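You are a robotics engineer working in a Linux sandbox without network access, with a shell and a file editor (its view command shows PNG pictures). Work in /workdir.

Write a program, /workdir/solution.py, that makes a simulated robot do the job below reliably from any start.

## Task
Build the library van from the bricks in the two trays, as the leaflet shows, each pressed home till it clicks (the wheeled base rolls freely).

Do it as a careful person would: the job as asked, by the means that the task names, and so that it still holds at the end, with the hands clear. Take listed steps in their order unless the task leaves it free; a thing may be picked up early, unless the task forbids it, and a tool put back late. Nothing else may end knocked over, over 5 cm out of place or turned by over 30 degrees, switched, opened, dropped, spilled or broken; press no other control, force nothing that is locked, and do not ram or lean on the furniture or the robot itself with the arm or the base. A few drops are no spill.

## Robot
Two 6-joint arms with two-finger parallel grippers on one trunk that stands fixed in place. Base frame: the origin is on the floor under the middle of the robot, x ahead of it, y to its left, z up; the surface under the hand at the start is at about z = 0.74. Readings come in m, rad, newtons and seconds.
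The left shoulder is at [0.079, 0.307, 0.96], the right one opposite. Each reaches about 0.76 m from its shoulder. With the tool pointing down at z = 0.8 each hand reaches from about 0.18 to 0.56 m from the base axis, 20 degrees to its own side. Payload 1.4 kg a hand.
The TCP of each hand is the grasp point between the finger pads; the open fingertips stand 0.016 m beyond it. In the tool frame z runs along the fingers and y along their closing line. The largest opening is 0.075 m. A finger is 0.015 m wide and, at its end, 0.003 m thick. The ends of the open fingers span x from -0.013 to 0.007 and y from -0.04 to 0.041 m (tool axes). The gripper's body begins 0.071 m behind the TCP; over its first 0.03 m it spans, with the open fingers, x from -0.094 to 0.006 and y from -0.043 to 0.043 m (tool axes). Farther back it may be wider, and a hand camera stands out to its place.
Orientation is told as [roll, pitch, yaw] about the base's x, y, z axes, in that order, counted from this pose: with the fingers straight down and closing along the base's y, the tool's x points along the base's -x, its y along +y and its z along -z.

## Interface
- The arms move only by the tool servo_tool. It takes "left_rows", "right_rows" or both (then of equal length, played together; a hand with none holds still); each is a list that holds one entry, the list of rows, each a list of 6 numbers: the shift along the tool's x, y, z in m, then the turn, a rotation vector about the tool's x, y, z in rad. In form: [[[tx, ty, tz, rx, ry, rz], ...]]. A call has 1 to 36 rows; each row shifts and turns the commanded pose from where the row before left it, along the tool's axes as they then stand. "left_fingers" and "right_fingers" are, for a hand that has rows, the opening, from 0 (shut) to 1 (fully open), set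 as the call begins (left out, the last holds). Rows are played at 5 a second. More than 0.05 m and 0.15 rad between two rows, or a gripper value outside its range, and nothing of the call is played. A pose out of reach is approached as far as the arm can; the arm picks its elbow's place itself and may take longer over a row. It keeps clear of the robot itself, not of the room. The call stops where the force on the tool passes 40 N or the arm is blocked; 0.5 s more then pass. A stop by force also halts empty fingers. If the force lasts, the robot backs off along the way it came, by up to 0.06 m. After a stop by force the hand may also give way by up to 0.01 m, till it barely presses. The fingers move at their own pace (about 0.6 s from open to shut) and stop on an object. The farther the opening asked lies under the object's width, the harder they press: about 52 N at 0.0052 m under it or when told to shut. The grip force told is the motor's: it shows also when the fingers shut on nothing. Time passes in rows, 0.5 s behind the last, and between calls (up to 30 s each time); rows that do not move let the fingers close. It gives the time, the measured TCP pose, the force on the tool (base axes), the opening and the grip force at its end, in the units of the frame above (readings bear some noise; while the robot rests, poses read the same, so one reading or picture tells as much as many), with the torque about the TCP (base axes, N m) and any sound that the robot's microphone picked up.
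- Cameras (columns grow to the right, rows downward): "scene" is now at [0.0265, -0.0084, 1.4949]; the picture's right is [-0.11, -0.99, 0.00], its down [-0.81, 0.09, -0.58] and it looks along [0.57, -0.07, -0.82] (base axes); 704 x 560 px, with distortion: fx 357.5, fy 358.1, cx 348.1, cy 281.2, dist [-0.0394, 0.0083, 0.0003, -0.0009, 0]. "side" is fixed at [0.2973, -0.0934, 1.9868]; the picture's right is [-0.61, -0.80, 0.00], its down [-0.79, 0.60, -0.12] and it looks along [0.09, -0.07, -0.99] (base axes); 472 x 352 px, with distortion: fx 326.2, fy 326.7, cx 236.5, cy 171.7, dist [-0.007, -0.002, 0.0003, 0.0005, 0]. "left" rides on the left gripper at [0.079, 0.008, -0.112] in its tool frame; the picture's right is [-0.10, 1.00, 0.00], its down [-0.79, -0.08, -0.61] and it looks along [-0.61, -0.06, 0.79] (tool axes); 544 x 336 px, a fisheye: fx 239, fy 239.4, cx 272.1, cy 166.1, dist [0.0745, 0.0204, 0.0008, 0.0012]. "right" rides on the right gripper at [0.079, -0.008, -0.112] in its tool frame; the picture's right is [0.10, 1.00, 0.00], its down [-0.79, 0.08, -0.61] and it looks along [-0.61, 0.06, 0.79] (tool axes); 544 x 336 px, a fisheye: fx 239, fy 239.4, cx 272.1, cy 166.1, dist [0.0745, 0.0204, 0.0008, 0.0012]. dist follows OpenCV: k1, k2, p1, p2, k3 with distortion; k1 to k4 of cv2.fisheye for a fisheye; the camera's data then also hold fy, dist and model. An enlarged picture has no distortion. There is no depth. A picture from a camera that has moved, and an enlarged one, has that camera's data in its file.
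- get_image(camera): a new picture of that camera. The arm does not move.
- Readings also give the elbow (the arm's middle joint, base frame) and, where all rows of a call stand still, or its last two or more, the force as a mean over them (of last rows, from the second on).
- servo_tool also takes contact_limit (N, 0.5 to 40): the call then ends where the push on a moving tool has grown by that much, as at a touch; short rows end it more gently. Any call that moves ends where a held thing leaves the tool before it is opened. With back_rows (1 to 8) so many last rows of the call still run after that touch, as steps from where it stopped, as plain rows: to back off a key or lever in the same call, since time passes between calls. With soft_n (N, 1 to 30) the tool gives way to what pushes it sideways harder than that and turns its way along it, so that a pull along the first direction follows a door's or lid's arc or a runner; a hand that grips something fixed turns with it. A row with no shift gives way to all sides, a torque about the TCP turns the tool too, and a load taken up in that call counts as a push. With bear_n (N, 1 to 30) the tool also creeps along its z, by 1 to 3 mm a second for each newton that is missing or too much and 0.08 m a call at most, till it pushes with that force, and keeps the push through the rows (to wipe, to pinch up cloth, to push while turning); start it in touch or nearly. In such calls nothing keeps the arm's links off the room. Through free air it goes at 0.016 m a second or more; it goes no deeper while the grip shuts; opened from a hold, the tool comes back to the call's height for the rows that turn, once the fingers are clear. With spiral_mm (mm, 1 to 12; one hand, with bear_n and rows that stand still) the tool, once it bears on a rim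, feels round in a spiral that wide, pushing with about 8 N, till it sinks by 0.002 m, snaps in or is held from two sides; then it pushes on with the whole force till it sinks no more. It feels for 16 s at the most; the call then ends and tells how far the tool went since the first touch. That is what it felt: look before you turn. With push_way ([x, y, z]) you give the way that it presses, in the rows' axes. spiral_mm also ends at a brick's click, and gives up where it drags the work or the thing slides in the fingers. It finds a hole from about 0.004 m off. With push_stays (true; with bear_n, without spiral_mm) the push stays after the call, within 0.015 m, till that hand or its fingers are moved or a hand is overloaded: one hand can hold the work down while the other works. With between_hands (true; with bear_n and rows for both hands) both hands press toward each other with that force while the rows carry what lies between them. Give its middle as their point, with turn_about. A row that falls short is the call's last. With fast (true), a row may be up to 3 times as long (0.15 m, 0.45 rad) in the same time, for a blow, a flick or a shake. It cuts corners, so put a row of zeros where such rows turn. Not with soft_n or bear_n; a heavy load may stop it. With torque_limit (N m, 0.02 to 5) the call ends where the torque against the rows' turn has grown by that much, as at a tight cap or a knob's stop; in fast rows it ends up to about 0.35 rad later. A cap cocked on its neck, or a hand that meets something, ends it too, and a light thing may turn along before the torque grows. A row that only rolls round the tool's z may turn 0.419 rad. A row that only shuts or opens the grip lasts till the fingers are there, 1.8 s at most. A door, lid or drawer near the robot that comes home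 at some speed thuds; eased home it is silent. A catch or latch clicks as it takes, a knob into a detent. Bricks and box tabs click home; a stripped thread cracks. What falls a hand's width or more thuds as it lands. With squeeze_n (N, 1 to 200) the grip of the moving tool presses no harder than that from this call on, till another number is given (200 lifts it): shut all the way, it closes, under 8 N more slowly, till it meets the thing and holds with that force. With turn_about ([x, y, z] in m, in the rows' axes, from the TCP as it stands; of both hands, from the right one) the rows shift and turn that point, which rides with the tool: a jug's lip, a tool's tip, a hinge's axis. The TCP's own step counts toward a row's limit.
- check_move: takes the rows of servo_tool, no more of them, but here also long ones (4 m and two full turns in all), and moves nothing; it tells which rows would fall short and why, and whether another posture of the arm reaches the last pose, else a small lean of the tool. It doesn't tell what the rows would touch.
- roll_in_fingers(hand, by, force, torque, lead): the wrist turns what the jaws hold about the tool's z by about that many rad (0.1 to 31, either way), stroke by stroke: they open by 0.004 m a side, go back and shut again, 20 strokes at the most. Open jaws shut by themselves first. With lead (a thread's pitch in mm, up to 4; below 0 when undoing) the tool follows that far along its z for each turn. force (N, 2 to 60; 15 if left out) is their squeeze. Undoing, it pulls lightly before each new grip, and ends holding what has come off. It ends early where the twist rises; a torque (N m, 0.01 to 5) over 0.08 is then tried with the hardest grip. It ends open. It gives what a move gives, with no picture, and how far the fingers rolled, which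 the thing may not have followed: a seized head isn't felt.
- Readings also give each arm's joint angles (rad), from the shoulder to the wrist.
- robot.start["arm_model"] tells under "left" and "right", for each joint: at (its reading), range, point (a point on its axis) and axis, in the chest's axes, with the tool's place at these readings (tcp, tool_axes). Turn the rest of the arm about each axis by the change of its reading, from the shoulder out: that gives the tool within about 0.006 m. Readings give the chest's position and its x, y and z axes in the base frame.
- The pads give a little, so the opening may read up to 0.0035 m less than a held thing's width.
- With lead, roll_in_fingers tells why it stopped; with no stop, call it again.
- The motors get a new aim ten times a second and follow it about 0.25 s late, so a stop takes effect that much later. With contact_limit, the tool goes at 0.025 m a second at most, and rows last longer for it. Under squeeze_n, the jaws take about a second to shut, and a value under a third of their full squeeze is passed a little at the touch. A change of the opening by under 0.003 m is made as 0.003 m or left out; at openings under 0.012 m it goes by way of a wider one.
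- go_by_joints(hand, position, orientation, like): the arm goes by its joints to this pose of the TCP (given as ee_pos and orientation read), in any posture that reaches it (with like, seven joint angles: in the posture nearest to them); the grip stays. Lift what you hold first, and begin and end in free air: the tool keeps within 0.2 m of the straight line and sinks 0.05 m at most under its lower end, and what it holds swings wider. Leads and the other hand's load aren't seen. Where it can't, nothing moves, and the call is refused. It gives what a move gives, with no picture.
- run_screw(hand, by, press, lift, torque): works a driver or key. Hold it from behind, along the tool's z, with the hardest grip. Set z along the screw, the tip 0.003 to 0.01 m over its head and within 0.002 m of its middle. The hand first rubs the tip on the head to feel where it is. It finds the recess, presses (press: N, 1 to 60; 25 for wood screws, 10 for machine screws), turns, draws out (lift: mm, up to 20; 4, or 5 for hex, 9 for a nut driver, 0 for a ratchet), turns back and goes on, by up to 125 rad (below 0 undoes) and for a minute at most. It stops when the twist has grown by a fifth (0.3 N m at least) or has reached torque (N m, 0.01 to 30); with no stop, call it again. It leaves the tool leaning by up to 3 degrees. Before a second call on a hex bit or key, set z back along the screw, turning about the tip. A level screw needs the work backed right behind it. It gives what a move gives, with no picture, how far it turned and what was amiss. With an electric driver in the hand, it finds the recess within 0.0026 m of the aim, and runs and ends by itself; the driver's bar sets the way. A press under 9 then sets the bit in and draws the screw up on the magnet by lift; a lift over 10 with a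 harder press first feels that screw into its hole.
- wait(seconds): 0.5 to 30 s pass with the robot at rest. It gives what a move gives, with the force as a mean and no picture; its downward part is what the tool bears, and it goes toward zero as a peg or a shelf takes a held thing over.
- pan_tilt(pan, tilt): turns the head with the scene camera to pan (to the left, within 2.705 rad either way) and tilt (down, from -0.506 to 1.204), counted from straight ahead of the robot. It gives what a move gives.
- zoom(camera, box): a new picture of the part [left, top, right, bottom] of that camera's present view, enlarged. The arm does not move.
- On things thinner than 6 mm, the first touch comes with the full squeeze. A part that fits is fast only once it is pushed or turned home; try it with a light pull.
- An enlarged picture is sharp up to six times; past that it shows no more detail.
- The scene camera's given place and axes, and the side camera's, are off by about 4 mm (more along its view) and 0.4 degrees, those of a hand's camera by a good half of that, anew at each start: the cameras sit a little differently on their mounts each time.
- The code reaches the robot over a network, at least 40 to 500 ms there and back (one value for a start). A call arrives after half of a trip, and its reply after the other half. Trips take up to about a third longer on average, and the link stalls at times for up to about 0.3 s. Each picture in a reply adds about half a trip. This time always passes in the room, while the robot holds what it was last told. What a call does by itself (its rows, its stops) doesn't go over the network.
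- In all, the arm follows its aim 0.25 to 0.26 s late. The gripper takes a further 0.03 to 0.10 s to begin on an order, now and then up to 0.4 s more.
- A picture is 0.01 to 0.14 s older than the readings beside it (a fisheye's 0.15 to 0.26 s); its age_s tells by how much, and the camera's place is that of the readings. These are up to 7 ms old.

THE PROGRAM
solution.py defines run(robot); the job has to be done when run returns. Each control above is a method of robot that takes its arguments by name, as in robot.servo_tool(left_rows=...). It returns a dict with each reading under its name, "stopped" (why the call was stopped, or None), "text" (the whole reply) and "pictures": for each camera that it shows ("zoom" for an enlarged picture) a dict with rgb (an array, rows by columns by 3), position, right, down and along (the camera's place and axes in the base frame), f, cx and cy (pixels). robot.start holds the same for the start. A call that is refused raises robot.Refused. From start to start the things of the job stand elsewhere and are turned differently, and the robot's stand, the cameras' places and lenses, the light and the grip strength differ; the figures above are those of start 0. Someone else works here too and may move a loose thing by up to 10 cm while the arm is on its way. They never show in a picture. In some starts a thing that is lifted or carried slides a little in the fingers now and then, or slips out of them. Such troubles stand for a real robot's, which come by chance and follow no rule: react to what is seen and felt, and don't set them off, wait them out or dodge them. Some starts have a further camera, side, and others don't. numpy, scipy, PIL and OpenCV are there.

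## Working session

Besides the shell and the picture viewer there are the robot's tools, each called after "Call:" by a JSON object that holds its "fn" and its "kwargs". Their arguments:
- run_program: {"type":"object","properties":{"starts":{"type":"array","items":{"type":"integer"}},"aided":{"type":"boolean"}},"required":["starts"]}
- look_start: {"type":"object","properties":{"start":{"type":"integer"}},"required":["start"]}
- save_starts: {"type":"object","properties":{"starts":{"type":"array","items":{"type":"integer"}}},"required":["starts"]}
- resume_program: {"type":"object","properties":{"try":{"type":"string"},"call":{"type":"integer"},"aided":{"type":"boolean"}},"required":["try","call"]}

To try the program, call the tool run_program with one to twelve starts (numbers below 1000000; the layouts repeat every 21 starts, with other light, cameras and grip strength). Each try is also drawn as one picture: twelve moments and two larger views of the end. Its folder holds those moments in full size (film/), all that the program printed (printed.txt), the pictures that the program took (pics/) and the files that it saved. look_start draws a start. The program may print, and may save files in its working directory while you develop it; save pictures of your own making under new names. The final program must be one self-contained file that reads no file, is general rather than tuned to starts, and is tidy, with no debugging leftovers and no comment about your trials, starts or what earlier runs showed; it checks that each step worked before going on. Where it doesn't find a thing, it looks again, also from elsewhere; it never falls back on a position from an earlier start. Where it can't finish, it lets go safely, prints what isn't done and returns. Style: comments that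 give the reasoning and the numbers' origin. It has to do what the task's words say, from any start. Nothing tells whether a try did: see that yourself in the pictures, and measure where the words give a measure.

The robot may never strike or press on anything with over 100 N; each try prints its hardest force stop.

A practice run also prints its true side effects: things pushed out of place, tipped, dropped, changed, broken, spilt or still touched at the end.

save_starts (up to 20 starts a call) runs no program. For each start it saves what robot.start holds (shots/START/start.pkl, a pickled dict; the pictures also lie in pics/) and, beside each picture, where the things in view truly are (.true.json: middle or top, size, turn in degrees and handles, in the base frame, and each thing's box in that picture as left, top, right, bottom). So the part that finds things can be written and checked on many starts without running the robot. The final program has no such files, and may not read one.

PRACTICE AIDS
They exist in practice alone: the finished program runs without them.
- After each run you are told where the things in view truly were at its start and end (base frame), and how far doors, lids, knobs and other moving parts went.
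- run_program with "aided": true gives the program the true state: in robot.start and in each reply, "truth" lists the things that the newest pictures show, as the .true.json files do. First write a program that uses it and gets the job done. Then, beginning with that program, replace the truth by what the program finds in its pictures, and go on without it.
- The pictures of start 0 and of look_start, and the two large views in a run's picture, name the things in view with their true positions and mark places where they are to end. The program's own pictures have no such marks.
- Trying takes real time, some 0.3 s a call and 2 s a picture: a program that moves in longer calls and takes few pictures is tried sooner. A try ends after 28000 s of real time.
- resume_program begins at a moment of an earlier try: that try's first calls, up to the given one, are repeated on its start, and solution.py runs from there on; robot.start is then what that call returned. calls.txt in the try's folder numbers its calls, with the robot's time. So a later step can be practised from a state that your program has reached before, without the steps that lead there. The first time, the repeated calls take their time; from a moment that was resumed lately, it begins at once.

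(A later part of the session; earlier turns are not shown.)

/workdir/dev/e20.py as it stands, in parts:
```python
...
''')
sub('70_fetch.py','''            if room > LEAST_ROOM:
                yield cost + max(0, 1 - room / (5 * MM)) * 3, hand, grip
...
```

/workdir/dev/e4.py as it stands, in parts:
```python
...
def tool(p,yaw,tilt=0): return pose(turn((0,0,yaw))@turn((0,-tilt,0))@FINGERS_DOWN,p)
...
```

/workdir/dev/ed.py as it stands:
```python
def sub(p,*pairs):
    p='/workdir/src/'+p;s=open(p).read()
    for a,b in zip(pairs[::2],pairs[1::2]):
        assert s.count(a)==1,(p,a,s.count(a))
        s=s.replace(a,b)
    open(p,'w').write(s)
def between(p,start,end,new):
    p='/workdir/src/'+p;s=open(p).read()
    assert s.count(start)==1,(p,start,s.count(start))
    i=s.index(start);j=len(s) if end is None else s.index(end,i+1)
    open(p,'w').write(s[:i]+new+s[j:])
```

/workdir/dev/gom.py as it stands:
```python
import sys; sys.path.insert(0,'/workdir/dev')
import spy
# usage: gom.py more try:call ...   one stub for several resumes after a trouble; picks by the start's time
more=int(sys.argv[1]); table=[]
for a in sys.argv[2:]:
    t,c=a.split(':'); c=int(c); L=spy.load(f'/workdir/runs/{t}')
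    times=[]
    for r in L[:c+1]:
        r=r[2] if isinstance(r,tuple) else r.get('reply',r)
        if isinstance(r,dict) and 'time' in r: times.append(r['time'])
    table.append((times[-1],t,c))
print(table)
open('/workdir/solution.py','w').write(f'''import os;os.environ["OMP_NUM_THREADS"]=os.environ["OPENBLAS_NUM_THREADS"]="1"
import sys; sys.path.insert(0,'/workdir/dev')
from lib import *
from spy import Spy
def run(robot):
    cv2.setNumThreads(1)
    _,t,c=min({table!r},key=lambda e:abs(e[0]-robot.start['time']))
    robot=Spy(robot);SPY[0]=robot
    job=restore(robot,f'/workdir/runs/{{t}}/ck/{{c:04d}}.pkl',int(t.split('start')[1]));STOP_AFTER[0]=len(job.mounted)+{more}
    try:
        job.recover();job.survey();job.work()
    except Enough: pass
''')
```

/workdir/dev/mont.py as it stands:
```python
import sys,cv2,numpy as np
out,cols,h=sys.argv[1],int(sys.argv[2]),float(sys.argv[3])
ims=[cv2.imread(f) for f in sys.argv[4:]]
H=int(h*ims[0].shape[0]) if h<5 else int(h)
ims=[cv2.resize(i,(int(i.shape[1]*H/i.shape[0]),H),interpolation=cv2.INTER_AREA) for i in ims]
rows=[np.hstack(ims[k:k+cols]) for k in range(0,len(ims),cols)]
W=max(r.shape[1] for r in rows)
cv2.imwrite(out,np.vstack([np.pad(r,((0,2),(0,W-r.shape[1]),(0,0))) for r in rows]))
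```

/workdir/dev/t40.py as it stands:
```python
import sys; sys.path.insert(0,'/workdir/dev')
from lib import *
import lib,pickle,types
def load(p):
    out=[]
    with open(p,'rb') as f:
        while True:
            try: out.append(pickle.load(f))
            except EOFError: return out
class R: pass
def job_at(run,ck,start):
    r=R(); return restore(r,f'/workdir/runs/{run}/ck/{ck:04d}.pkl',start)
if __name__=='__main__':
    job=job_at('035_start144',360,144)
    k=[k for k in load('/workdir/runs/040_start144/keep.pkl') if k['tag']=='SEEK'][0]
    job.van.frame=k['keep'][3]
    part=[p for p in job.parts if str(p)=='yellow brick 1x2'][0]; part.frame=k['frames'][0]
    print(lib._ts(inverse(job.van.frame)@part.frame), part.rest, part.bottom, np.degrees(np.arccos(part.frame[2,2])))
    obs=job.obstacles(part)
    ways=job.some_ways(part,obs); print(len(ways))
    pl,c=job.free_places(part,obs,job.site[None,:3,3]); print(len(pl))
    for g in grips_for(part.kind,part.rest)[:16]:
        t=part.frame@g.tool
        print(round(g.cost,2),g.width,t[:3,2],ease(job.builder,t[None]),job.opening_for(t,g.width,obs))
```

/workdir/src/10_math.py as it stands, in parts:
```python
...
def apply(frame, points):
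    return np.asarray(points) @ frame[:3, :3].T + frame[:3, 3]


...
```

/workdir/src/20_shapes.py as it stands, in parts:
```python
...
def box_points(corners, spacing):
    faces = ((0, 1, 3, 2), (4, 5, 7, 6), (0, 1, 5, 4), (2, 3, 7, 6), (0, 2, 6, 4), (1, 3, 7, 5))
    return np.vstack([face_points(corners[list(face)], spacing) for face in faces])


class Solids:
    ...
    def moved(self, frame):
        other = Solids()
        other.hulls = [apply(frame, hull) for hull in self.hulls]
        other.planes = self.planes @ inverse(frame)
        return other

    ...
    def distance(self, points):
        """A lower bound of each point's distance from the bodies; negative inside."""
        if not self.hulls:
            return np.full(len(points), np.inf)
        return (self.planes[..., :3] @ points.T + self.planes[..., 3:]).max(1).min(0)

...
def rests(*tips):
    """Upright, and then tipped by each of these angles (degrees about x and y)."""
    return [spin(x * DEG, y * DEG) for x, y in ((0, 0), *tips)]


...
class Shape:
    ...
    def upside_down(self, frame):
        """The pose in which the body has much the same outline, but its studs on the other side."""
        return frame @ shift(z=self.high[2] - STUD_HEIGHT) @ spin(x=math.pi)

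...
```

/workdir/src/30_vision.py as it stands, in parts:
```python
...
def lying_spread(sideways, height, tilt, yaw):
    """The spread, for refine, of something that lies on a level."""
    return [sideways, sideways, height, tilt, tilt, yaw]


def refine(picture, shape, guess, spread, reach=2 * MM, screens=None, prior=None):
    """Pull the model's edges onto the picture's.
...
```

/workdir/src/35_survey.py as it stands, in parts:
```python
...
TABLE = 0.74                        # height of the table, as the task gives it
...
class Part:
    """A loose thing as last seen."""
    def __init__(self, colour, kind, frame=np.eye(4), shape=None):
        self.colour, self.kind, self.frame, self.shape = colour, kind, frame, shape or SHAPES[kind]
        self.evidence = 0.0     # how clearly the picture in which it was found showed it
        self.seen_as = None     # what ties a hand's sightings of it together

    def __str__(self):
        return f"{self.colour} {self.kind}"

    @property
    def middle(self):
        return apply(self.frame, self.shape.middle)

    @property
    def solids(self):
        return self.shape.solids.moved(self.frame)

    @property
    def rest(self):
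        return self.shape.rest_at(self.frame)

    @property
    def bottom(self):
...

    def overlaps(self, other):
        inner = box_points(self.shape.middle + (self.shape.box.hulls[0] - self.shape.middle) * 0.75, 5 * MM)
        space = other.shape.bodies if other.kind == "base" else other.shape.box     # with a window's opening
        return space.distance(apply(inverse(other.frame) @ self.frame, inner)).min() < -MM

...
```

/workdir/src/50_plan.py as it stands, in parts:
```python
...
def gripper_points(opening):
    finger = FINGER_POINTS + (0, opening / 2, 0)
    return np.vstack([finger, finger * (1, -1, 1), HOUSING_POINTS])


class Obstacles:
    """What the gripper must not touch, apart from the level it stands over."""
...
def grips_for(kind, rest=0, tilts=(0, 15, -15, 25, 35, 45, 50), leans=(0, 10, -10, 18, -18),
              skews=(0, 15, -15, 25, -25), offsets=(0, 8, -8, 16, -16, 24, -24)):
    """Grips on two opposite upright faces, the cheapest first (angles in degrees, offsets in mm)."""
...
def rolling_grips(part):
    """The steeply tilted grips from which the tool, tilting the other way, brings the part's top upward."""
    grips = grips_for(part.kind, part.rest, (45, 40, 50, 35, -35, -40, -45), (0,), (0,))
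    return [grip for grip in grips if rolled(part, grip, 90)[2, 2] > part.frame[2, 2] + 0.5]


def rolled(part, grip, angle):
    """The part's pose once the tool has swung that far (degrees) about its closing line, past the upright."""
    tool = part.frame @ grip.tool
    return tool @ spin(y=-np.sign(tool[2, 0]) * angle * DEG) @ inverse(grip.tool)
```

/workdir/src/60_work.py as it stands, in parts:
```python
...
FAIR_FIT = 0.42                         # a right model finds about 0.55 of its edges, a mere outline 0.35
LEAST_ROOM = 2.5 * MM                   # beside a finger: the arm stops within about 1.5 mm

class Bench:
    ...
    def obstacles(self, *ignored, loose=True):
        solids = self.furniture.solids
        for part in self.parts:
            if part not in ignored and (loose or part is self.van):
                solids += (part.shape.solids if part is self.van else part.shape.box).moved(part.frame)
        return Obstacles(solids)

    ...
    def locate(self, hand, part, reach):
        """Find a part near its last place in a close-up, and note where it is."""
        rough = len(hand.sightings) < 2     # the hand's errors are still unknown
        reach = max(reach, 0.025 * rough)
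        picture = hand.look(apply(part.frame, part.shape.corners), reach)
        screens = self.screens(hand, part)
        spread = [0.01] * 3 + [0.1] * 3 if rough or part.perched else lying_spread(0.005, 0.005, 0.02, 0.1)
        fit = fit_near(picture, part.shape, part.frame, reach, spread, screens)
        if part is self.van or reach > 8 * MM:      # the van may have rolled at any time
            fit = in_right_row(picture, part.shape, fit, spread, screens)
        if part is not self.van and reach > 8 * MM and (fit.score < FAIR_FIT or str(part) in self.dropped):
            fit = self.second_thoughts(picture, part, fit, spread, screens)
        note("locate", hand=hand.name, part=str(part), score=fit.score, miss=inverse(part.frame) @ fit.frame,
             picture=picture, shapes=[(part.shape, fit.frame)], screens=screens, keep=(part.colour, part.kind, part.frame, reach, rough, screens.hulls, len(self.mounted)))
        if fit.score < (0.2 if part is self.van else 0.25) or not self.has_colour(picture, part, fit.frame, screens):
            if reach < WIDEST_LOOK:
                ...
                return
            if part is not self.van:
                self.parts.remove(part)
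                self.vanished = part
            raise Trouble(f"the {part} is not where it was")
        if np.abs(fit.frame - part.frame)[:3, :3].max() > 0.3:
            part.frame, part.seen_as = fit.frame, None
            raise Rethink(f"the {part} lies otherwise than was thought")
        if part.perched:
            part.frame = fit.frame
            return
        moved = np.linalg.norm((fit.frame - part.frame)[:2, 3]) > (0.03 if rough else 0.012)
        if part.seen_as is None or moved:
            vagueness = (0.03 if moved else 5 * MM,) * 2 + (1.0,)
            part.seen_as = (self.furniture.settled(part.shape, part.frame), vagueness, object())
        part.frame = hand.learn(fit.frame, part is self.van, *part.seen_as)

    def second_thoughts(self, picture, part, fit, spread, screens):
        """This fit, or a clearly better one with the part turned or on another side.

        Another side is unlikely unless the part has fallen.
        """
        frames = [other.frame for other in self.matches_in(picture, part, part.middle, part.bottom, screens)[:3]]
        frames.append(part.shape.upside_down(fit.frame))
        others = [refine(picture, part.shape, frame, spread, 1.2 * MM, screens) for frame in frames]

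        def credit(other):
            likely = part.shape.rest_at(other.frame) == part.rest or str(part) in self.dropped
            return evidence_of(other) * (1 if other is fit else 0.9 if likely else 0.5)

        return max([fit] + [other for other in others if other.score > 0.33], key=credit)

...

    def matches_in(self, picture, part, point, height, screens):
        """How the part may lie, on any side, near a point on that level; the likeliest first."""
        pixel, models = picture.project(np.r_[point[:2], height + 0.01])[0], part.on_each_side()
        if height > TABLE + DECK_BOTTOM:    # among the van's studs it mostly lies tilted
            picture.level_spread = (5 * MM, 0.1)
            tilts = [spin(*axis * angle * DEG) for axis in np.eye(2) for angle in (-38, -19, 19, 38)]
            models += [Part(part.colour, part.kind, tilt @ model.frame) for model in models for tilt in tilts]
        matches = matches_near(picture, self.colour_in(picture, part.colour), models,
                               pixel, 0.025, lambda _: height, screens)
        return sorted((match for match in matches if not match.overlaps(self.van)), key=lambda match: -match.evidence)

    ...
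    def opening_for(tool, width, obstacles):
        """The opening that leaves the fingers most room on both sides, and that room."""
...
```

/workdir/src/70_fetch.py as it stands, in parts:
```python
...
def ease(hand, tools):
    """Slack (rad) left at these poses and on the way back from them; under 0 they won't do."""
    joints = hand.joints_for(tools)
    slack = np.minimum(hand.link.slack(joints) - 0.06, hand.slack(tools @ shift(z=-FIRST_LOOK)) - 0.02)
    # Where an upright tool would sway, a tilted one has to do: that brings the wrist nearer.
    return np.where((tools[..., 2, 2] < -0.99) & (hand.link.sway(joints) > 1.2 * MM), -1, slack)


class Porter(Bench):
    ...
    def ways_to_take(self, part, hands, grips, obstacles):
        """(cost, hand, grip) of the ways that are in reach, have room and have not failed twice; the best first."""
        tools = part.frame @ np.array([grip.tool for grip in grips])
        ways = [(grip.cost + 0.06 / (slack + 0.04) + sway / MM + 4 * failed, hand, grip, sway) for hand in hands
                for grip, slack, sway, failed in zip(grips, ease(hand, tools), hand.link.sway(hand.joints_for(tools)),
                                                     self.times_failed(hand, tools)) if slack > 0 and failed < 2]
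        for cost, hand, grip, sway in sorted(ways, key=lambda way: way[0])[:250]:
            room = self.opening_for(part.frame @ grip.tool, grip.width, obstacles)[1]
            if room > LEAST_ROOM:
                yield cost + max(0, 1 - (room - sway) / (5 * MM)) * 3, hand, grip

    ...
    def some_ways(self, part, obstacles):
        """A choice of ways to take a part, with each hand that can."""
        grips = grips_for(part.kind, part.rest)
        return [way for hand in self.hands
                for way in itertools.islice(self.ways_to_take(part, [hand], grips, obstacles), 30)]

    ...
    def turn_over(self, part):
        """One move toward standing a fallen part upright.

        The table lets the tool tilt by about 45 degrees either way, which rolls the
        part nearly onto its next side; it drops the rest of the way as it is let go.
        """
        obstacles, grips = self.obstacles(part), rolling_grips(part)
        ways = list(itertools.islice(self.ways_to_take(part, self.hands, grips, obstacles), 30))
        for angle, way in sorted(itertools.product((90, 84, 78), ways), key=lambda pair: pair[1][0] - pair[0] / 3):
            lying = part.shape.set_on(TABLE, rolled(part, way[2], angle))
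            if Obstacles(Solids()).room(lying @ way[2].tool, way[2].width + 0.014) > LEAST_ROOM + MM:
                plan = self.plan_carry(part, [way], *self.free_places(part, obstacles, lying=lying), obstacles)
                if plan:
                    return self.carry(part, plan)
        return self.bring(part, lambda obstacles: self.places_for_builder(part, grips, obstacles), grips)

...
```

```bash
cd /workdir && grep -h "LATCHED" runs/046_start136/notes.txt runs/047_start137/notes.txt; grep -v "travel\| ck \|VIEW\|black base" runs/045_start143/notes.txt | grep -v "SEARCH missing=\['" | cut -c1-160 | head -70; grep -B6 -A3 STOPPED runs/045_start143/notes.txt | cut -c1-160
```

```text
1122 LATCHED left=0
1400 LATCHED left=0
621 SURVEY missing=[] lying=['green brick 1x2']
621 PICK hand=left part=green brick 1x2 cost=1.33 reach=0.616
623 locate hand=left part=green brick 1x2 score=0.163 miss=[4.4 -1.9 -6.3 -0.2 -4.6 1.9]
624 locate hand=left part=green brick 1x2 score=0.121 miss=[27.4 -45.2 20.0 -0.1 -5.9 0.3]
624 TROUBLE what=the green brick 1x2 is not where it was
636 SURVEY missing=['green brick 1x2'] lying=[]
645 SEEK part=green brick 1x2 best=[-29.9 -37.2 69.1 -87.0 28.3 29.7] agreement=[0.0, 0.0, 0.0, 0.0, 0.0, 0.0, 0.0, 0.0]
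699 SEEK part=green brick 1x2 best=[-68.4 -34.3 67.0 -83.5 28.2 34.7] agreement=[0.0, 0.0, 0.0, 0.0, 0.0, 0.0, 0.0, 0.0]
713 SEARCH missing=[] evidence=[86, 57, 55, 23]
713 PICK hand=right part=green brick 1x2 cost=1.17 reach=0.237
716 locate hand=right part=green brick 1x2 score=0.168 miss=[-10.7 2.2 -1.8 -0.3 3.7 0.1]
717 locate hand=right part=green brick 1x2 score=0.202 miss=[-7.1 1.9 -2.1 -0.3 3.8 0.1]
717 TROUBLE what=the green brick 1x2 is not where it was
729 SURVEY missing=['green brick 1x2'] lying=[]
738 SEEK part=green brick 1x2 best=[-41.1 -17.5 67.1 43.4 -62.4 62.3] agreement=[0.0, 0.0, 0.0, 0.0, 0.0, 0.0, 0.0, 0.0]
792 SEEK part=green brick 1x2 best=[-68.7 -34.3 67.2 -83.1 27.8 34.7] agreement=[0.0, 0.0, 0.0, 0.0, 0.0, 0.0, 0.0, 0.0]
806 SEARCH missing=[] evidence=[85, 60, 57, 23]
806 PICK hand=right part=green brick 1x2 cost=1.17 reach=0.237
808 locate hand=right part=green brick 1x2 score=0.125 miss=[-5.9 10.4 1.3 0.3 0.0 0.0]
809 locate hand=right part=green brick 1x2 score=0.129 miss=[-8.0 7.1 -2.9 -0.3 5.1 -0.1]
809 TROUBLE what=the green brick 1x2 is not where it was
821 SURVEY missing=['green brick 1x2'] lying=[]
830 SEEK part=green brick 1x2 best=[-25.5 -23.4 74.4 -2.1 -110.7 3.8] agreement=[0.0, 0.0, 0.0, 0.0, 0.0, 0.0, 0.0, 0.0]
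884 SEEK part=green brick 1x2 best=[-67.8 7.3 69.9 -83.6 49.9 63.9] agreement=[0.0, 0.0, 0.0, 0.0, 0.0, 0.0, 0.0, 0.0]
898 SEARCH missing=[] evidence=[85, 59, 57, 23]
898 PICK hand=right part=green brick 1x2 cost=1.17 reach=0.236
901 locate hand=right part=green brick 1x2 score=0.17 miss=[-4.7 1.6 3.4 -0.4 1.9 0.0]
902 locate hand=right part=green brick 1x2 score=0.214 miss=[-8.1 -0.4 3.1 0.5 3.1 -0.0]
902 TROUBLE what=the green brick 1x2 is not where it was
914 SURVEY missing=['green brick 1x2'] lying=[]
923 SEEK part=green brick 1x2 best=[-40.9 -14.7 67.2 44.7 -63.1 67.0] agreement=[0.0, 0.0, 0.0, 0.0, 0.0, 0.0, 0.0, 0.0]
977 SEEK part=green brick 1x2 best=[-66.2 -34.6 66.6 -89.2 23.3 36.8] agreement=[0.0, 0.0, 0.0, 0.0, 0.0, 0.0, 0.0, 0.0]
991 SEARCH missing=[] evidence=[87, 59, 57, 24]
991 PICK hand=right part=green brick 1x2 cost=1.17 reach=0.236
993 locate hand=right part=green brick 1x2 score=0.112 miss=[-6.4 9.4 1.8 -0.1 2.9 -0.1]
994 locate hand=right part=green brick 1x2 score=0.113 miss=[-7.1 6.7 -2.7 0.1 3.8 -0.3]
994 TROUBLE what=the green brick 1x2 is not where it was
1006 SURVEY missing=['green brick 1x2'] lying=[]
1015 SEEK part=green brick 1x2 best=[-41.3 -16.9 68.5 45.4 -59.6 65.4] agreement=[0.0, 0.0, 0.0, 0.0, 0.0, 0.0, 0.0, 0.0]
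1069 SEEK part=green brick 1x2 best=[-76.9 -4.6 63.2 -0.8 58.9 -1.8] agreement=[0.0, 0.0, 0.0, 0.0, 0.0, 0.0, 0.0, 0.0]
1083 SEARCH missing=[] evidence=[86, 59, 56, 24]
1083 PICK hand=right part=green brick 1x2 cost=0 reach=0.236
1086 locate hand=right part=green brick 1x2 score=0.238 miss=[1.0 7.3 5.4 2.0 -13.3 0.4]
1087 locate hand=right part=green brick 1x2 score=0.183 miss=[-3.0 -14.6 12.2 0.4 -3.0 0.7]
1087 TROUBLE what=the green brick 1x2 is not where it was
1099 SURVEY missing=['green brick 1x2'] lying=[]
1108 SEEK part=green brick 1x2 best=[-25.0 -23.2 77.1 -2.2 -111.0 4.3] agreement=[0.0, 0.0, 0.0, 0.0, 0.0, 0.0, 0.0, 0.0]
1162 SEEK part=green brick 1x2 best=[-69.3 -33.7 67.9 -83.3 27.0 35.1] agreement=[0.0, 0.0, 0.0, 0.0, 0.0, 0.0, 0.0, 0.0]
1176 SEARCH missing=[] evidence=[86, 60, 56, 24]
1176 PICK hand=right part=green brick 1x2 cost=0.833 reach=0.237
1179 locate hand=right part=green brick 1x2 score=0.183 miss=[-4.5 -1.6 -8.3 0.0 -0.6 0.0]
1180 locate hand=right part=green brick 1x2 score=0.17 miss=[-3.3 11.8 -20.2 0.1 -2.4 -0.4]
1180 TROUBLE what=the green brick 1x2 is not where it was
1192 SURVEY missing=['green brick 1x2'] lying=[]
1201 SEEK part=green brick 1x2 best=[-41.4 -14.5 67.9 46.8 -63.7 61.7] agreement=[0.0, 0.0, 0.0, 0.0, 0.0, 0.0, 0.0, 0.0]
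1255 SEEK part=green brick 1x2 best=[-40.2 -25.0 80.0 -169.8 -5.4 55.3] agreement=[0.0, 0.0, 0.0, 0.0, 0.0, 0.0, 0.0, 0.0]
1269 SEARCH missing=[] evidence=[86, 60, 56, 23]
1269 PICK hand=right part=green brick 1x2 cost=0.5 reach=0.236
1272 locate hand=right part=green brick 1x2 score=0.335 miss=[-3.4 -2.9 7.3 -0.8 -5.4 0.0]
1274 locate hand=right part=green brick 1x2 score=0.313 miss=[-1.7 0.6 1.3 -0.1 -1.9 0.1]
1274   above miss=[1.7 2.0 -25.2 0.7 0.4 -1.8] room=6.28
1276 locate hand=right part=green brick 1x2 score=0.3 miss=[-0.2 -0.5 -0.3 0.0 0.2 0.1]
1276   above miss=[0.2 0.8 -26.0 -0.1 0.1 0.4] room=6.28
1277 STOPPED why=stopped in row 7 (right hand): the force on the tool passed its limit at 40 N (the readings are from after the stop); the commanded pose is now
1277 TROUBLE what=the right arm was stopped: stopped in row 7 (right hand): the force on the tool passed its limit at 40 N (the readings are from after the stop
1289 SURVEY missing=[] lying=['green brick 1x2']
1289 PICK hand=right part=green brick 1x2 cost=1.33 reach=0.23
1291 locate hand=right part=green brick 1x2 score=0.0736 miss=[-2.9 -0.6 -0.1 -0.2 9.5 0.5]
1292 locate hand=right part=green brick 1x2 score=0.134 miss=[25.0 51.3 19.6 -0.2 -1.1 0.2]
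1292 TROUBLE what=the green brick 1x2 is not where it was
1269 travel hand=right route=1 room=26
1272 locate hand=right part=green brick 1x2 score=0.335 miss=[-3.4 -2.9 7.3 -0.8 -5.4 0.0]
1274 locate hand=right part=green brick 1x2 score=0.313 miss=[-1.7 0.6 1.3 -0.1 -1.9 0.1]
1274   above miss=[1.7 2.0 -25.2 0.7 0.4 -1.8] room=6.28
1276 locate hand=right part=green brick 1x2 score=0.3 miss=[-0.2 -0.5 -0.3 0.0 0.2 0.1]
1276   above miss=[0.2 0.8 -26.0 -0.1 0.1 0.4] room=6.28
1277 STOPPED why=stopped in row 7 (right hand): the force on the tool passed its limit at 40 N (the readings are from after the stop); the commanded pose is now
1277 TROUBLE what=the right arm was stopped: stopped in row 7 (right hand): the force on the tool passed its limit at 40 N (the readings are from after the stop
1277 ck real=2590 cpu=666 mounted=7
1279 travel hand=right route=1 room=26
```

```bash
cd /workdir && ls runs/045_start143/fits | wc -l; python dev/mont.py /tmp/m.png 3 440 runs/045_start143/fits/{0713,0716,0808,1086,1179,1276}.jpg
```

```text
287
```

View /tmp/m.png

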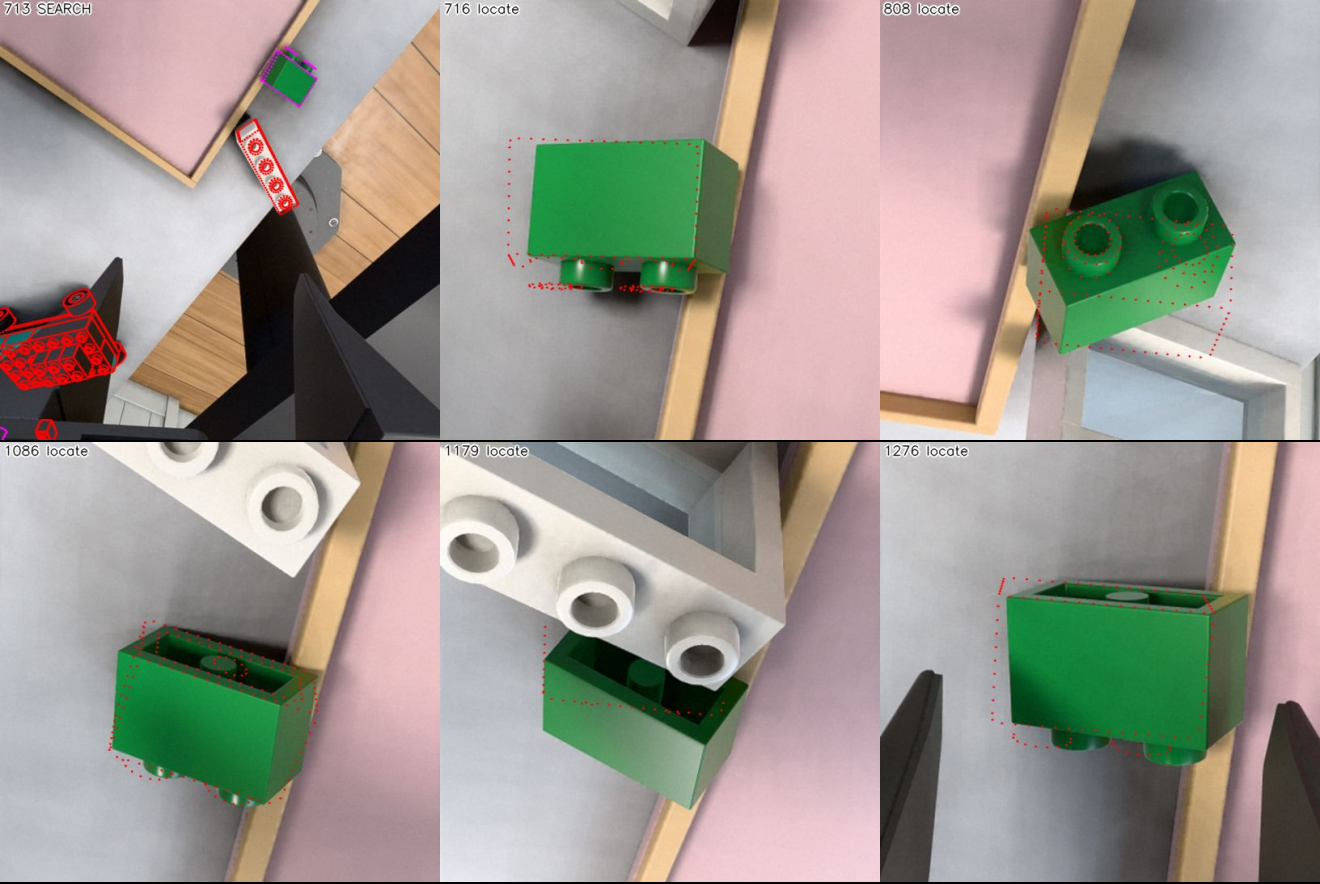

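```bash
cd /workdir && sed -n '/^def pointing/,/^def rolling_grips/p' src/50_plan.py; sed -n '/^def lying_spread/,/^def [a-z]/p;/^def evidence_of/,/^$/p;/^def fit_near/,/^$/p' src/30_vision.py; grep -n "level_spread" src/*.py; sed -n '/^def note/,/^def checkpoint/p' dev/lib.py
```

```text
def pointing(yaw, tilt=0.0, lean=0.0):
    """The tool's axes. At yaw 0 it closes along y and has its camera toward -x;
    tilt swings the fingers toward +x, lean toward +y."""
    return turn((0, 0, yaw)) @ turn((lean, 0, 0)) @ turn((0, -tilt, 0)) @ FINGERS_DOWN


def squared(hold, shape):
    """A part's pose in the tool's axes once the pads have pressed it flat and into their middle.

    Their lever is too short to tip a part that is four studs wide.
    """
    axis = np.abs(hold[1, :3]).argmax()
    if axis < 2 and shape.high[axis] > 1.75 * PITCH and abs(hold[1, 2]) > math.sin(6 * DEG):
        return hold
    rotation = turn_onto(hold[:3, axis] * np.sign(hold[1, axis]), (0, 1, 0))
    pivot = np.array([0, 0, FINGERTIP - 5 * MM])
    hold = shift(*pivot) @ pose(rotation) @ shift(*-pivot) @ hold
    return shift(y=-apply(hold, shape.middle)[1]) @ hold


class Grip:
    """A way to take a part: the tool's pose in the part's frame, and the width between the pads."""

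    def __init__(self, tool, width, cost):
        self.tool, self.width, self.cost = tool, width, cost


def pad_field(kind, axis):
    """Corners of the box whose faces the pads can take when they close along that axis of a part."""
    shape = SHAPES[kind]
    body = np.vstack(shape.bodies.hulls[:1] if kind == "base" else shape.bodies.hulls)
    if kind.startswith("slope"):    # by its toe, or by the high part of its sides
        return np.minimum(body, (1, 1, TOE_HEIGHT) if axis == 0 else (PITCH / 2, 1, 1))
    return body


@functools.lru_cache(maxsize=None)
def grips_for(kind, rest=0, tilts=(0, 15, -15, 25, 35, 45, 50), leans=(0, 10, -10, 18, -18),
              skews=(0, 15, -15, 25, -25), offsets=(0, 8, -8, 16, -16, 24, -24)):
    """Grips on two opposite upright faces, the cheapest first (angles in degrees, offsets in mm)."""
    shape, grips = SHAPES[kind], []
    lying = shape.set_on(0, shape.rests[rest])
    for quarter in range(0, 360, 15 if kind == "round 1x1" and abs(lying[2, 2]) > 0.9 else 90):
        facing = spin(z=quarter * DEG) @ lying      # now the pads close along y
        if abs(facing[1, 2]) > 0.01:
            continue
        axis = np.abs(facing[1, :2]).argmax()
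        field = apply(facing, pad_field(kind, axis))
        (length, width, tall), top, middle = np.ptp(field, axis=0), field[:, 2].max(), field.min(0) + field.max(0)
        facing = shift(*-middle[:2] / 2) @ facing
        for tilt, lean, skew, offset in itertools.product(tilts, leans, skews, offsets):
            cost = abs(tilt) / 30 + abs(lean) / 5 + abs(skew) / 7 + abs(offset) / 15
            cost += 2 * (kind.startswith("slope") and axis == 0)
            tilt, lean, skew, offset = tilt * DEG, lean * DEG, skew * DEG, offset * MM
            span = width / math.cos(skew) + min(length, 0.025) * abs(math.tan(skew))
            span = span * math.cos(lean) + min(tall, 0.015) * abs(math.sin(lean))
            if span > 0.0665 or abs(offset) > max(0, length / 2 - 4.5 * MM) or skew and kind == "round 1x1":
                continue
            # The tips go 9 mm down a brick's faces, which keeps them well over the studs
            # that it is set among; beside a plate they go down to what it lies on.
            lowest = FINGER_FRONT * abs(math.sin(tilt)) + (span / 2 + 8 * MM) * abs(math.sin(lean))
            depth = (18 if kind.startswith("window") and not rest else 13 if kind == "base" else 9) * MM
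            rise = width / 2 * abs(math.tan(lean))      # of the upper finger over the middle
            height = max(lowest, top - depth - rise)
            if top - height - rise * math.cos(lean) < (6 if lean else 2) * MM:
                continue
            # The pad's middle lies behind the tip, and a little away from the camera.
            under = min(top - height, depth)
            tip = (offset + under * (0.5 * math.tan(tilt) - 0.08),
                   (top - height - min(tall, under) / 2) * math.tan(lean), height)
            tool = inverse(facing) @ pose(pointing(skew, tilt, lean), tip) @ shift(z=-FINGERTIP)
            grips.append(Grip(tool, span, cost))
    return sorted(grips, key=lambda grip: grip.cost)


def upright_grips(kind):
    return grips_for(kind, 0, (0,), (0,), (0,), (0, 2.5, -2.5, 8, -8))


def rolling_grips(part):
def lying_spread(sideways, height, tilt, yaw):
    """The spread, for refine, of something that lies on a level."""
    return [sideways, sideways, height, tilt, tilt, yaw]


def refine(picture, shape, guess, spread, reach=2 * MM, screens=None, prior=None):
def evidence_of(fit, filled=1.0, coloured=False):
    """Edges found count for a model and edges missed against it, so a small part does not
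    win by fitting a piece of a large one. It also counts how far its colour fills it."""
    return fit.count * ((fit.score + 0.1 * coloured) * min(1.0, filled / 0.8) - 0.2)

def fit_near(picture, shape, frame, reach, spread, screens):
    """The best fit within reach of that pose."""
    # Sliding a guess over the picture keeps its size, so there are guesses at several distances.
    sight = unit(apply(frame, shape.middle) - picture.eye)
    depth, wide, guesses = reach * np.linalg.norm(sight[:2]) + 2 * MM, reach > 8 * MM, [frame]
    yaws = (-8, -4, 0, 4, 8) if wide else (0,)
    for far in (0, -0.4, 0.4, -0.8, 0.8) if wide else (0, -0.7, 0.7):
        yawed = [shift(*sight * depth * far) @ turned(frame, yaw * DEG) for yaw in yaws]
        guesses += [match for _, match in search(picture, shape, yawed, reach, screens, lying=False)[:1]]
    fit = max((refine(picture, shape, guess, spread, 3 * MM, screens) for guess in guesses), key=lambda fit: fit.score)
    return refine(picture, shape, fit.frame, spread, 1.2 * MM, screens)

src/30_vision.py:15:        self.level_spread = (0.5 * MM, 0.005) if camera is None else (5 * MM, 0.02)
src/35_survey.py:276:            fit = refine(picture, shape, guess, lying_spread(0.01, *picture.level_spread, 0.2), 2.5 * MM, screens)
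src/60_work.py:159:            picture.level_spread = (5 * MM, 0.1)
def note(tag,picture=None,shapes=(),screens=None,keep=None,**k):
    n=SPY[0].n if SPY[0] else 0
    if keep is not None:
        with open('keep.pkl','ab') as o: _pk.dump(dict(n=n,tag=tag,keep=keep,k=k,camera=picture.camera,frames=[f for _,f in shapes]),o)
    def f(v):
        if isinstance(v,np.ndarray): return _ts(v) if v.shape==(4,4) else '['+' '.join('%.3g'%x for x in v.ravel())+']'
        return '%.3g'%v if isinstance(v,float) else str(v)
    with open('notes.txt','a') as o: print(n,tag,*[f'{a}={f(v)}' for a,v in k.items()],file=o)
    if picture is not None:
        _os.makedirs('fits',exist_ok=True);im=picture.rgb[:,:,::-1].copy()
        for i,(shape,frame) in enumerate(shapes):
            e=visible_edges(picture,shape,frame,screens[i] if isinstance(screens,list) else screens)
            for u in picture.project(apply(frame,e[:,:3]))[0]:
                if abs(u).max()<5000: cv2.circle(im,(int(u[0]*16),int(u[1]*16)),12,[(0,0,255),(255,0,255),(255,100,0)][i%3],-1,cv2.LINE_AA,4)
        for c,w in(((255,255,255),3),((0,0,0),1)): cv2.putText(im,f'{n} {tag}',(4,16),0,.55,c,w,cv2.LINE_AA)
        _N[0]+=1;cv2.imwrite(f'fits/{n:04d}.jpg',im,[cv2.IMWRITE_JPEG_QUALITY,80])
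import pickle as _pk,time as _time
STOP_AFTER=[99];T0=_time.time()
class Enough(Exception): pass
_SLOTS=[s for st in LEAFLET for s in st]
def checkpoint(job):
```

```bash
cd /workdir/dev && sed -n '/def gripper_points/,/^$/p' ../src/50_plan.py; cat > e40.py <<'E'
from ed import *
sub('35_survey.py','''    def overlaps(self, other):''','''    @property
    def leaning(self):
        """Whether it leans on something, such as a tray's rim."""
        return self.shape.rests[self.rest][2, :3] @ self.frame[2, :3] < math.cos(8 * DEG)

    def overlaps(self, other):''')
sub('60_work.py','''        spread = [0.01] * 3 + [0.1] * 3 if rough or part.perched else lying_spread(0.005, 0.005, 0.02, 0.1)
''','''        spread = ANY_POSE if rough or part.perched or part.leaning else lying_spread(0.005, 0.005, 0.02, 0.1)
''','''LEAST_ROOM = 2.5''','''ANY_POSE = [0.01] * 3 + [0.1] * 3       # the spread of a fit that is not held to a level
LEAST_ROOM = 2.5''',
'''        if part.perched:
            part.frame = fit.frame
            return
''','''        if part.perched or str(part) in self.dropped and Part(part.colour, part.kind, fit.frame).leaning:
            part.frame = fit.frame      # only what lies flat can teach the hand
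            return
''',
'''        frames = [other.frame for other in self.matches_in(picture, part, part.middle, part.bottom, screens)[:3]]
        frames.append(part.shape.upside_down(fit.frame))
        others = [refine(picture, part.shape, frame, spread, 1.2 * MM, screens) for frame in frames]
''','''        tilted = part.perched or part.leaning or str(part) in self.dropped and fit.score < FAIR_FIT
        frames = [part.shape.upside_down(fit.frame)] + [
            other.frame for other in self.matches_in(picture, part, part.middle, part.bottom, screens, tilted)[:3]]
        others = [refine(picture, part.shape, frame, ANY_POSE if tilted else spread, 1.2 * MM, screens)
                  for frame in frames]
''',
'''point, height, screens):
        """How the part may lie, on any side, near''','''point, height, screens, tilted=True):
        """How the part may lie, on any side and perhaps tilted, near''',
'''        if height > TABLE + DECK_BOTTOM:    # among the van's studs it mostly lies tilted
''','''        if tilted:
''')
sub('70_fetch.py','''        tools = part.frame @ np.array([grip.tool for grip in grips])
''','''        if part.leaning:    # its grips lean with it, so a fingertip might meet the table
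            grips = [grip for grip in grips if part.bottom - MM
                     < apply(part.frame @ grip.tool, gripper_points(grip.width + 9 * MM))[:, 2].min()]
        if not grips:
            return
        tools = part.frame @ np.array([grip.tool for grip in grips])
''',
'''        ways = list(itertools.islice(self.ways_to_take(part, self.hands, grips, obstacles), 30))
''','''        ways = [] if part.leaning else list(itertools.islice(self.ways_to_take(part, self.hands, grips, obstacles), 30))
''')
sub('50_plan.py','''    return [grip for grip in grips if rolled(part, grip, 90)[2, 2] > part.frame[2, 2] + 0.5]
''','''    lying = Part(part.colour, part.kind, part.shape.rests[part.rest])
    return [grip for grip in grips if rolled(lying, grip, 90)[2, 2] > lying.frame[2, 2] + 0.5]
''')
E
python e40.py; cd ..; python dev/gom.py 1 043_start143:609
```

```text
def gripper_points(opening):
    finger = FINGER_POINTS + (0, opening / 2, 0)
    return np.vstack([finger, finger * (1, -1, 1), HOUSING_POINTS])

[(1349.6, '043_start143', 609)]
```

Call:
{"fn": "resume_program", "kwargs": {"try": "043_start143", "call": 609}}

```text
start 143: the program ran to its end; ended at 1951 s after 230 calls; force stops 0; side effects: none; picture: runs/048_start143/film.png
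truly, at the start (base frame, m): black wheeled base middle [0.456, 0.005, 0.758], turned -3.0 degrees; teal two-by-four brick middle [0.503, -0.228, 0.758], turned 6.0 degrees; teal two-by-four brick middle [0.581, -0.481, 0.752], turned -29.0 degrees; teal two-by-four brick middle [0.424, 0.101, 0.752], turned -8.0 degrees; teal two-by-four sloped brick middle [0.343, -0.093, 0.752], turned 106.0 degrees; red one-by-two brick middle [0.452, 0.208, 0.758], turned -121.0 degrees; yellow one-by-two brick middle [0.284, 0.349, 0.752], turned -91.0 degrees; blue one-by-two brick middle [0.343, 0.36, 0.758], turned 78.0 degrees; green one-by-two brick middle [0.263, -0.306, 0.752], turned -52.0 degrees; purple one-by-two brick middle [0.517, -0.118, 0.752], turned 53.0 degrees; orange one-by-two brick middle [0.283, 0.247, 0.752], turned -56.0 degrees; white one-by-two window frame middle [0.456, -0.519, 0.761], turned 107.0 degrees; white one-by-two window frame middle [0.566, -0.293, 0.767], turned 4.0 degrees; white one-by-four window frame middle [0.275, -0.221, 0.761], turned 159.0 degrees; white one-by-four window frame middle [0.323, 0.091, 0.761], turned -72.0 degrees; teal two-by-four building plate middle [0.569, 0.391, 0.751], turned -53.0 degrees
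truly, at the end (base frame, m): black wheeled base middle [0.342, 0.058, 0.758], turned 50.0 degrees; teal two-by-four brick middle [0.334, 0.024, 0.784], turned -130.0 degrees; teal two-by-four brick middle [0.353, 0.071, 0.784], turned 140.0 degrees; teal two-by-four brick middle [0.31, 0.044, 0.784], turned 50.0 degrees; teal two-by-four sloped brick middle [0.373, 0.095, 0.784], turned 50.0 degrees; red one-by-two brick middle [0.317, 0.028, 0.803], turned -39.0 degrees; yellow one-by-two brick middle [0.327, 0.04, 0.803], turned -39.0 degrees; blue one-by-two brick middle [0.337, 0.052, 0.803], turned 141.0 degrees; green one-by-two brick middle [0.298, -0.276, 0.754], turned 6.0 degrees; purple one-by-two brick middle [0.517, -0.118, 0.752], turned 53.0 degrees; orange one-by-two brick middle [0.283, 0.247, 0.752], turned -56.0 degrees; white one-by-two window frame middle [0.456, -0.519, 0.761], turned 107.0 degrees; white one-by-two window frame middle [0.566, -0.293, 0.767], turned 4.0 degrees; white one-by-four window frame middle [0.31, -0.094, 0.761], turned 29.0 degrees; white one-by-four window frame middle [0.421, 0.294, 0.767], turned 71.0 degrees; teal two-by-four building plate middle [0.569, 0.391, 0.751], turned -53.0 degrees
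Starting the step anew: the green brick 1x2 lies otherwise than was thought.
Starting the step anew: no hand can take the green brick 1x2.
Starting the step anew: the green brick 1x2 lies otherwise than was thought.
Starting the step anew: no hand can take the green brick 1x2.
Starting the step anew: the green brick 1x2 is not where it was.
Starting the step anew: the green brick 1x2 lies otherwise than was thought.
Starting the step anew: no hand can take the green brick 1x2.
Starting the step anew: the green brick 1x2 lies otherwise than was thought.
Starting the step anew: no hand can take the green brick 1x2.
Starting the step anew: the green brick 1x2 lies otherwise than was thought.
Starting the step anew: the green brick 1x2 is not where it was.
Starting the step anew: the green brick 1x2 lies otherwise than was thought.
Starting the step anew: no hand can take the green brick 1x2.
Starting the step anew: the green brick 1x2 lies otherwise than was thought.
Starting the step anew: no hand can take the green brick 1x2.
Starting the step anew: the green brick 1x2 lies otherwise than was thought.
Starting the step anew: no hand can take the green brick 1x2.
Not done: the green brick 1x2 at (-2.5, 0) is not mounted.
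Not done: the purple brick 1x2 at (-1.5, 0) is not mounted.
Not done: the orange brick 1x2 at (-0.5, 0) is not mounted.
Not done: the white window 1x2 at (1, 1.5) is not mounted.
Not done: the white window 1x2 at (1, -1.5) is not mounted.
Not done: the white window 1x4 at (2.5, 0) is not mounted.
Not done: the white window 1x4 at (-3.5, 0) is not mounted.
Not done: the teal plate 2x4 at (-2, 1) is not mounted.
Not done: the teal plate 2x4 at (-2, -1) is not mounted.
Not done: the white plate 3x4 at (1.5, 0) is not mounted.
Not done: the yellow slope 2x2 at (-1, 0) is not mounted.
Not done: the orange round 1x1 at (1.5, -0.5) is not mounted.
Not done: the yellow slope 2x2 at (-3, 0) is not mounted.
```

```bash
cd /workdir && grep -v "travel\| ck \|VIEW\|black base" runs/048_start143/notes.txt | grep -v "SEARCH missing=\['" | grep "green" | cut -c1-140 | head -32; ls runs/048_start143/ck | tr '\n' ' '; cat > dev/t51.py <<'E'
from t40 import *
job=job_at('048_start143',int(sys.argv[1]),143)
np.set_printoptions(precision=3,suppress=True)
part=[p for p in job.parts if str(p)=='green brick 1x2'][0]
print(part.frame,part.middle,part.bottom,part.rest,part.leaning)
obs=job.obstacles(part); print('overlap with rims',Obstacles(job.furniture.solids).distance(box_points(part.shape.box.moved(part.frame).hulls[0],0.002)).min())
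G=grips_for(part.kind,part.rest); print(len(G))
ok=[g for g in G if part.bottom-MM<apply(part.frame@g.tool,gripper_points(g.width+9*MM))[:,2].min()]; print(len(ok))
for h in job.hands:
    e=ease(h,part.frame@np.array([g.tool for g in ok])); print(h.name,(e>0).sum())
    print(sorted([round(job.opening_for(part.frame@g.tool,g.width,obs)[1]*1e3,1) for g,x in zip(ok,e) if x>0])[::-1][:10])
print(len(job.some_ways(part,obs)))
E
cd dev; python t51.py $(ls ../runs/048_start143/ck | tail -1 | cut -c1-4 | sed 's/^0//')
```

```text
621 SURVEY missing=[] lying=['green brick 1x2']
621 PICK hand=right part=green brick 1x2 cost=1.17 reach=0.232
623 locate hand=right part=green brick 1x2 score=0.515 miss=[2.3 -6.3 -4.3 18.1 -2.2 -150.8]
623 TROUBLE what=the green brick 1x2 lies otherwise than was thought
623 TROUBLE what=no hand can take the green brick 1x2
635 SURVEY missing=[] lying=['green brick 1x2']
635 PICK hand=right part=green brick 1x2 cost=1.33 reach=0.232
637 locate hand=right part=green brick 1x2 score=0.562 miss=[3.0 -6.9 -3.4 17.0 -3.0 -150.4]
637 TROUBLE what=the green brick 1x2 lies otherwise than was thought
637 TROUBLE what=no hand can take the green brick 1x2
649 SURVEY missing=[] lying=['green brick 1x2']
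649 PICK hand=left part=green brick 1x2 cost=1.33 reach=0.616
651 locate hand=left part=green brick 1x2 score=0.117 miss=[4.6 -17.0 7.2 -0.1 -4.6 1.9]
652 locate hand=left part=green brick 1x2 score=0.15 miss=[-4.8 17.0 12.7 -0.1 -5.6 0.1]
652 TROUBLE what=the green brick 1x2 is not where it was
664 SURVEY missing=['green brick 1x2'] lying=[]
673 SEEK part=green brick 1x2 best=[-41.1 -23.5 78.5 176.3 0.4 -0.1] agreement=[0.0, 0.0, 0.0, 0.0, 0.0, 0.0, 0.0, 0.0]
727 SEEK part=green brick 1x2 best=[-68.2 -34.4 67.0 -83.0 27.9 34.7] agreement=[0.0, 0.0, 0.0, 0.0, 0.0, 0.0, 0.0, 0.0]
741 PICK hand=right part=green brick 1x2 cost=1.17 reach=0.237
744 locate hand=right part=green brick 1x2 score=0.615 miss=[-4.3 4.7 -1.7 -0.5 -0.1 28.6]
744 TROUBLE what=the green brick 1x2 lies otherwise than was thought
744 TROUBLE what=no hand can take the green brick 1x2
756 SURVEY missing=[] lying=['green brick 1x2']
756 PICK hand=right part=green brick 1x2 cost=1.33 reach=0.232
758 locate hand=right part=green brick 1x2 score=0.569 miss=[-2.7 6.3 -3.9 2.1 11.8 28.6]
758 TROUBLE what=the green brick 1x2 lies otherwise than was thought
758 TROUBLE what=no hand can take the green brick 1x2
770 SURVEY missing=[] lying=['green brick 1x2']
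770 PICK hand=left part=green brick 1x2 cost=1.33 reach=0.616
772 locate hand=left part=green brick 1x2 score=0.673 miss=[-13.3 2.3 63.3 1.9 -158.8 54.9]
772 TROUBLE what=the green brick 1x2 lies otherwise than was thought
791 PICK hand=right part=green brick 1x2 cost=4.74 reach=0.23
0621.pkl 0623.pkl 0637.pkl 0652.pkl 0741.pkl 0744.pkl 0758.pkl 0772.pkl 0791.pkl 0794.pkl 0808.pkl 0822.pkl 0836.pkl [[ 0.875 -0.474  0.094  0.29 ]
 [ 0.091 -0.029 -0.995 -0.26 ]
 [ 0.475  0.88   0.018  0.754]
 [ 0.     0.     0.     1.   ]] [ 0.291 -0.272  0.754] 0.7395460458486084 1 True
overlap with rims -0.001682142672319753
118
58
left 0
[]
right 0
[]
0
```

```bash
cd /workdir/dev && grep -c leaning ../src/35_survey.py && cat > e41.py <<'E'
from ed import *
sub('50_plan.py','''    if kind.startswith("slope"):    # by its toe''','''    if axis == 2:                   # by its studs and its underside
        return np.vstack([shape.studs * (1, 1, 0) - (STUD_RADIUS, STUD_RADIUS, 0),
                          shape.studs + (STUD_RADIUS, STUD_RADIUS, STUD_HEIGHT)])
    if kind.startswith("slope"):    # by its toe''',
'''        if abs(facing[1, 2]) > 0.01:
            continue
        axis = np.abs(facing[1, :2]).argmax()
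''','''        if 0.01 < abs(facing[1, 2]) < 0.99:
            continue
        axis = np.abs(facing[1, :3]).argmax()
''','''(kind.startswith("slope") and axis == 0)''','''(kind.startswith("slope") and axis == 0 or axis == 2)''')
E
python e41.py; python t51.py 836; python - <<'E'
import sys; sys.path.insert(0,'/workdir/dev')
from lib import *
for k,s in SHAPES.items():
    print(k,[(len(grips_for(k,r)),sum(abs(g.tool[2,1])>0.8 for g in grips_for(k,r))) for r in range(len(s.rests))].__repr__().replace('np.int64',''))
E
```

```text
1
[[ 0.875 -0.474  0.094  0.29 ]
 [ 0.091 -0.029 -0.995 -0.26 ]
 [ 0.475  0.88   0.018  0.754]
 [ 0.     0.     0.     1.   ]] [ 0.291 -0.272  0.754] 0.7395460458486084 1 True
overlap with rims -0.001682142672319753
364
237
left 0
[]
right 3
[1.9, 0.6, -0.5]
0
base [(434, (0))]
brick 2x4 [(1552, (0)), (2508, (2450)), (2508, (2450)), (1400, (1050)), (1400, (1050)), (2296, (0))]
brick 1x2 [(1168, (0)), (364, (246)), (364, (246)), (700, (350)), (700, (350)), (1360, (0))]
plate 2x4 [(456, (0)), (2508, (2450)), (2508, (2450)), (1400, (1050)), (1400, (1050)), (532, (0))]
plate 3x4 [(480, (0)), (2520, (2450)), (2520, (2450)), (2100, (1750)), (2100, (1750)), (560, (0))]
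slope 2x4 [(508, (0)), (700, (350)), (700, (350)), (616, (574)), (126, (0))]
slope 2x2 [(424, (0)), (700, (350)), (700, (350)), (556, (246)), (1050, (0))]
window 1x2 [(1400, (0)), (564, (210)), (564, (210)), (1400, (350)), (1400, (350)), (1400, (0))]
window 1x4 [(2520, (0)), (532, (490)), (532, (490)), (1400, (350)), (1400, (350)), (2520, (0))]
round 1x1 [(840, (0)), (64, (18)), (64, (18)), (64, (18)), (64, (18)), (840, (0))]
```

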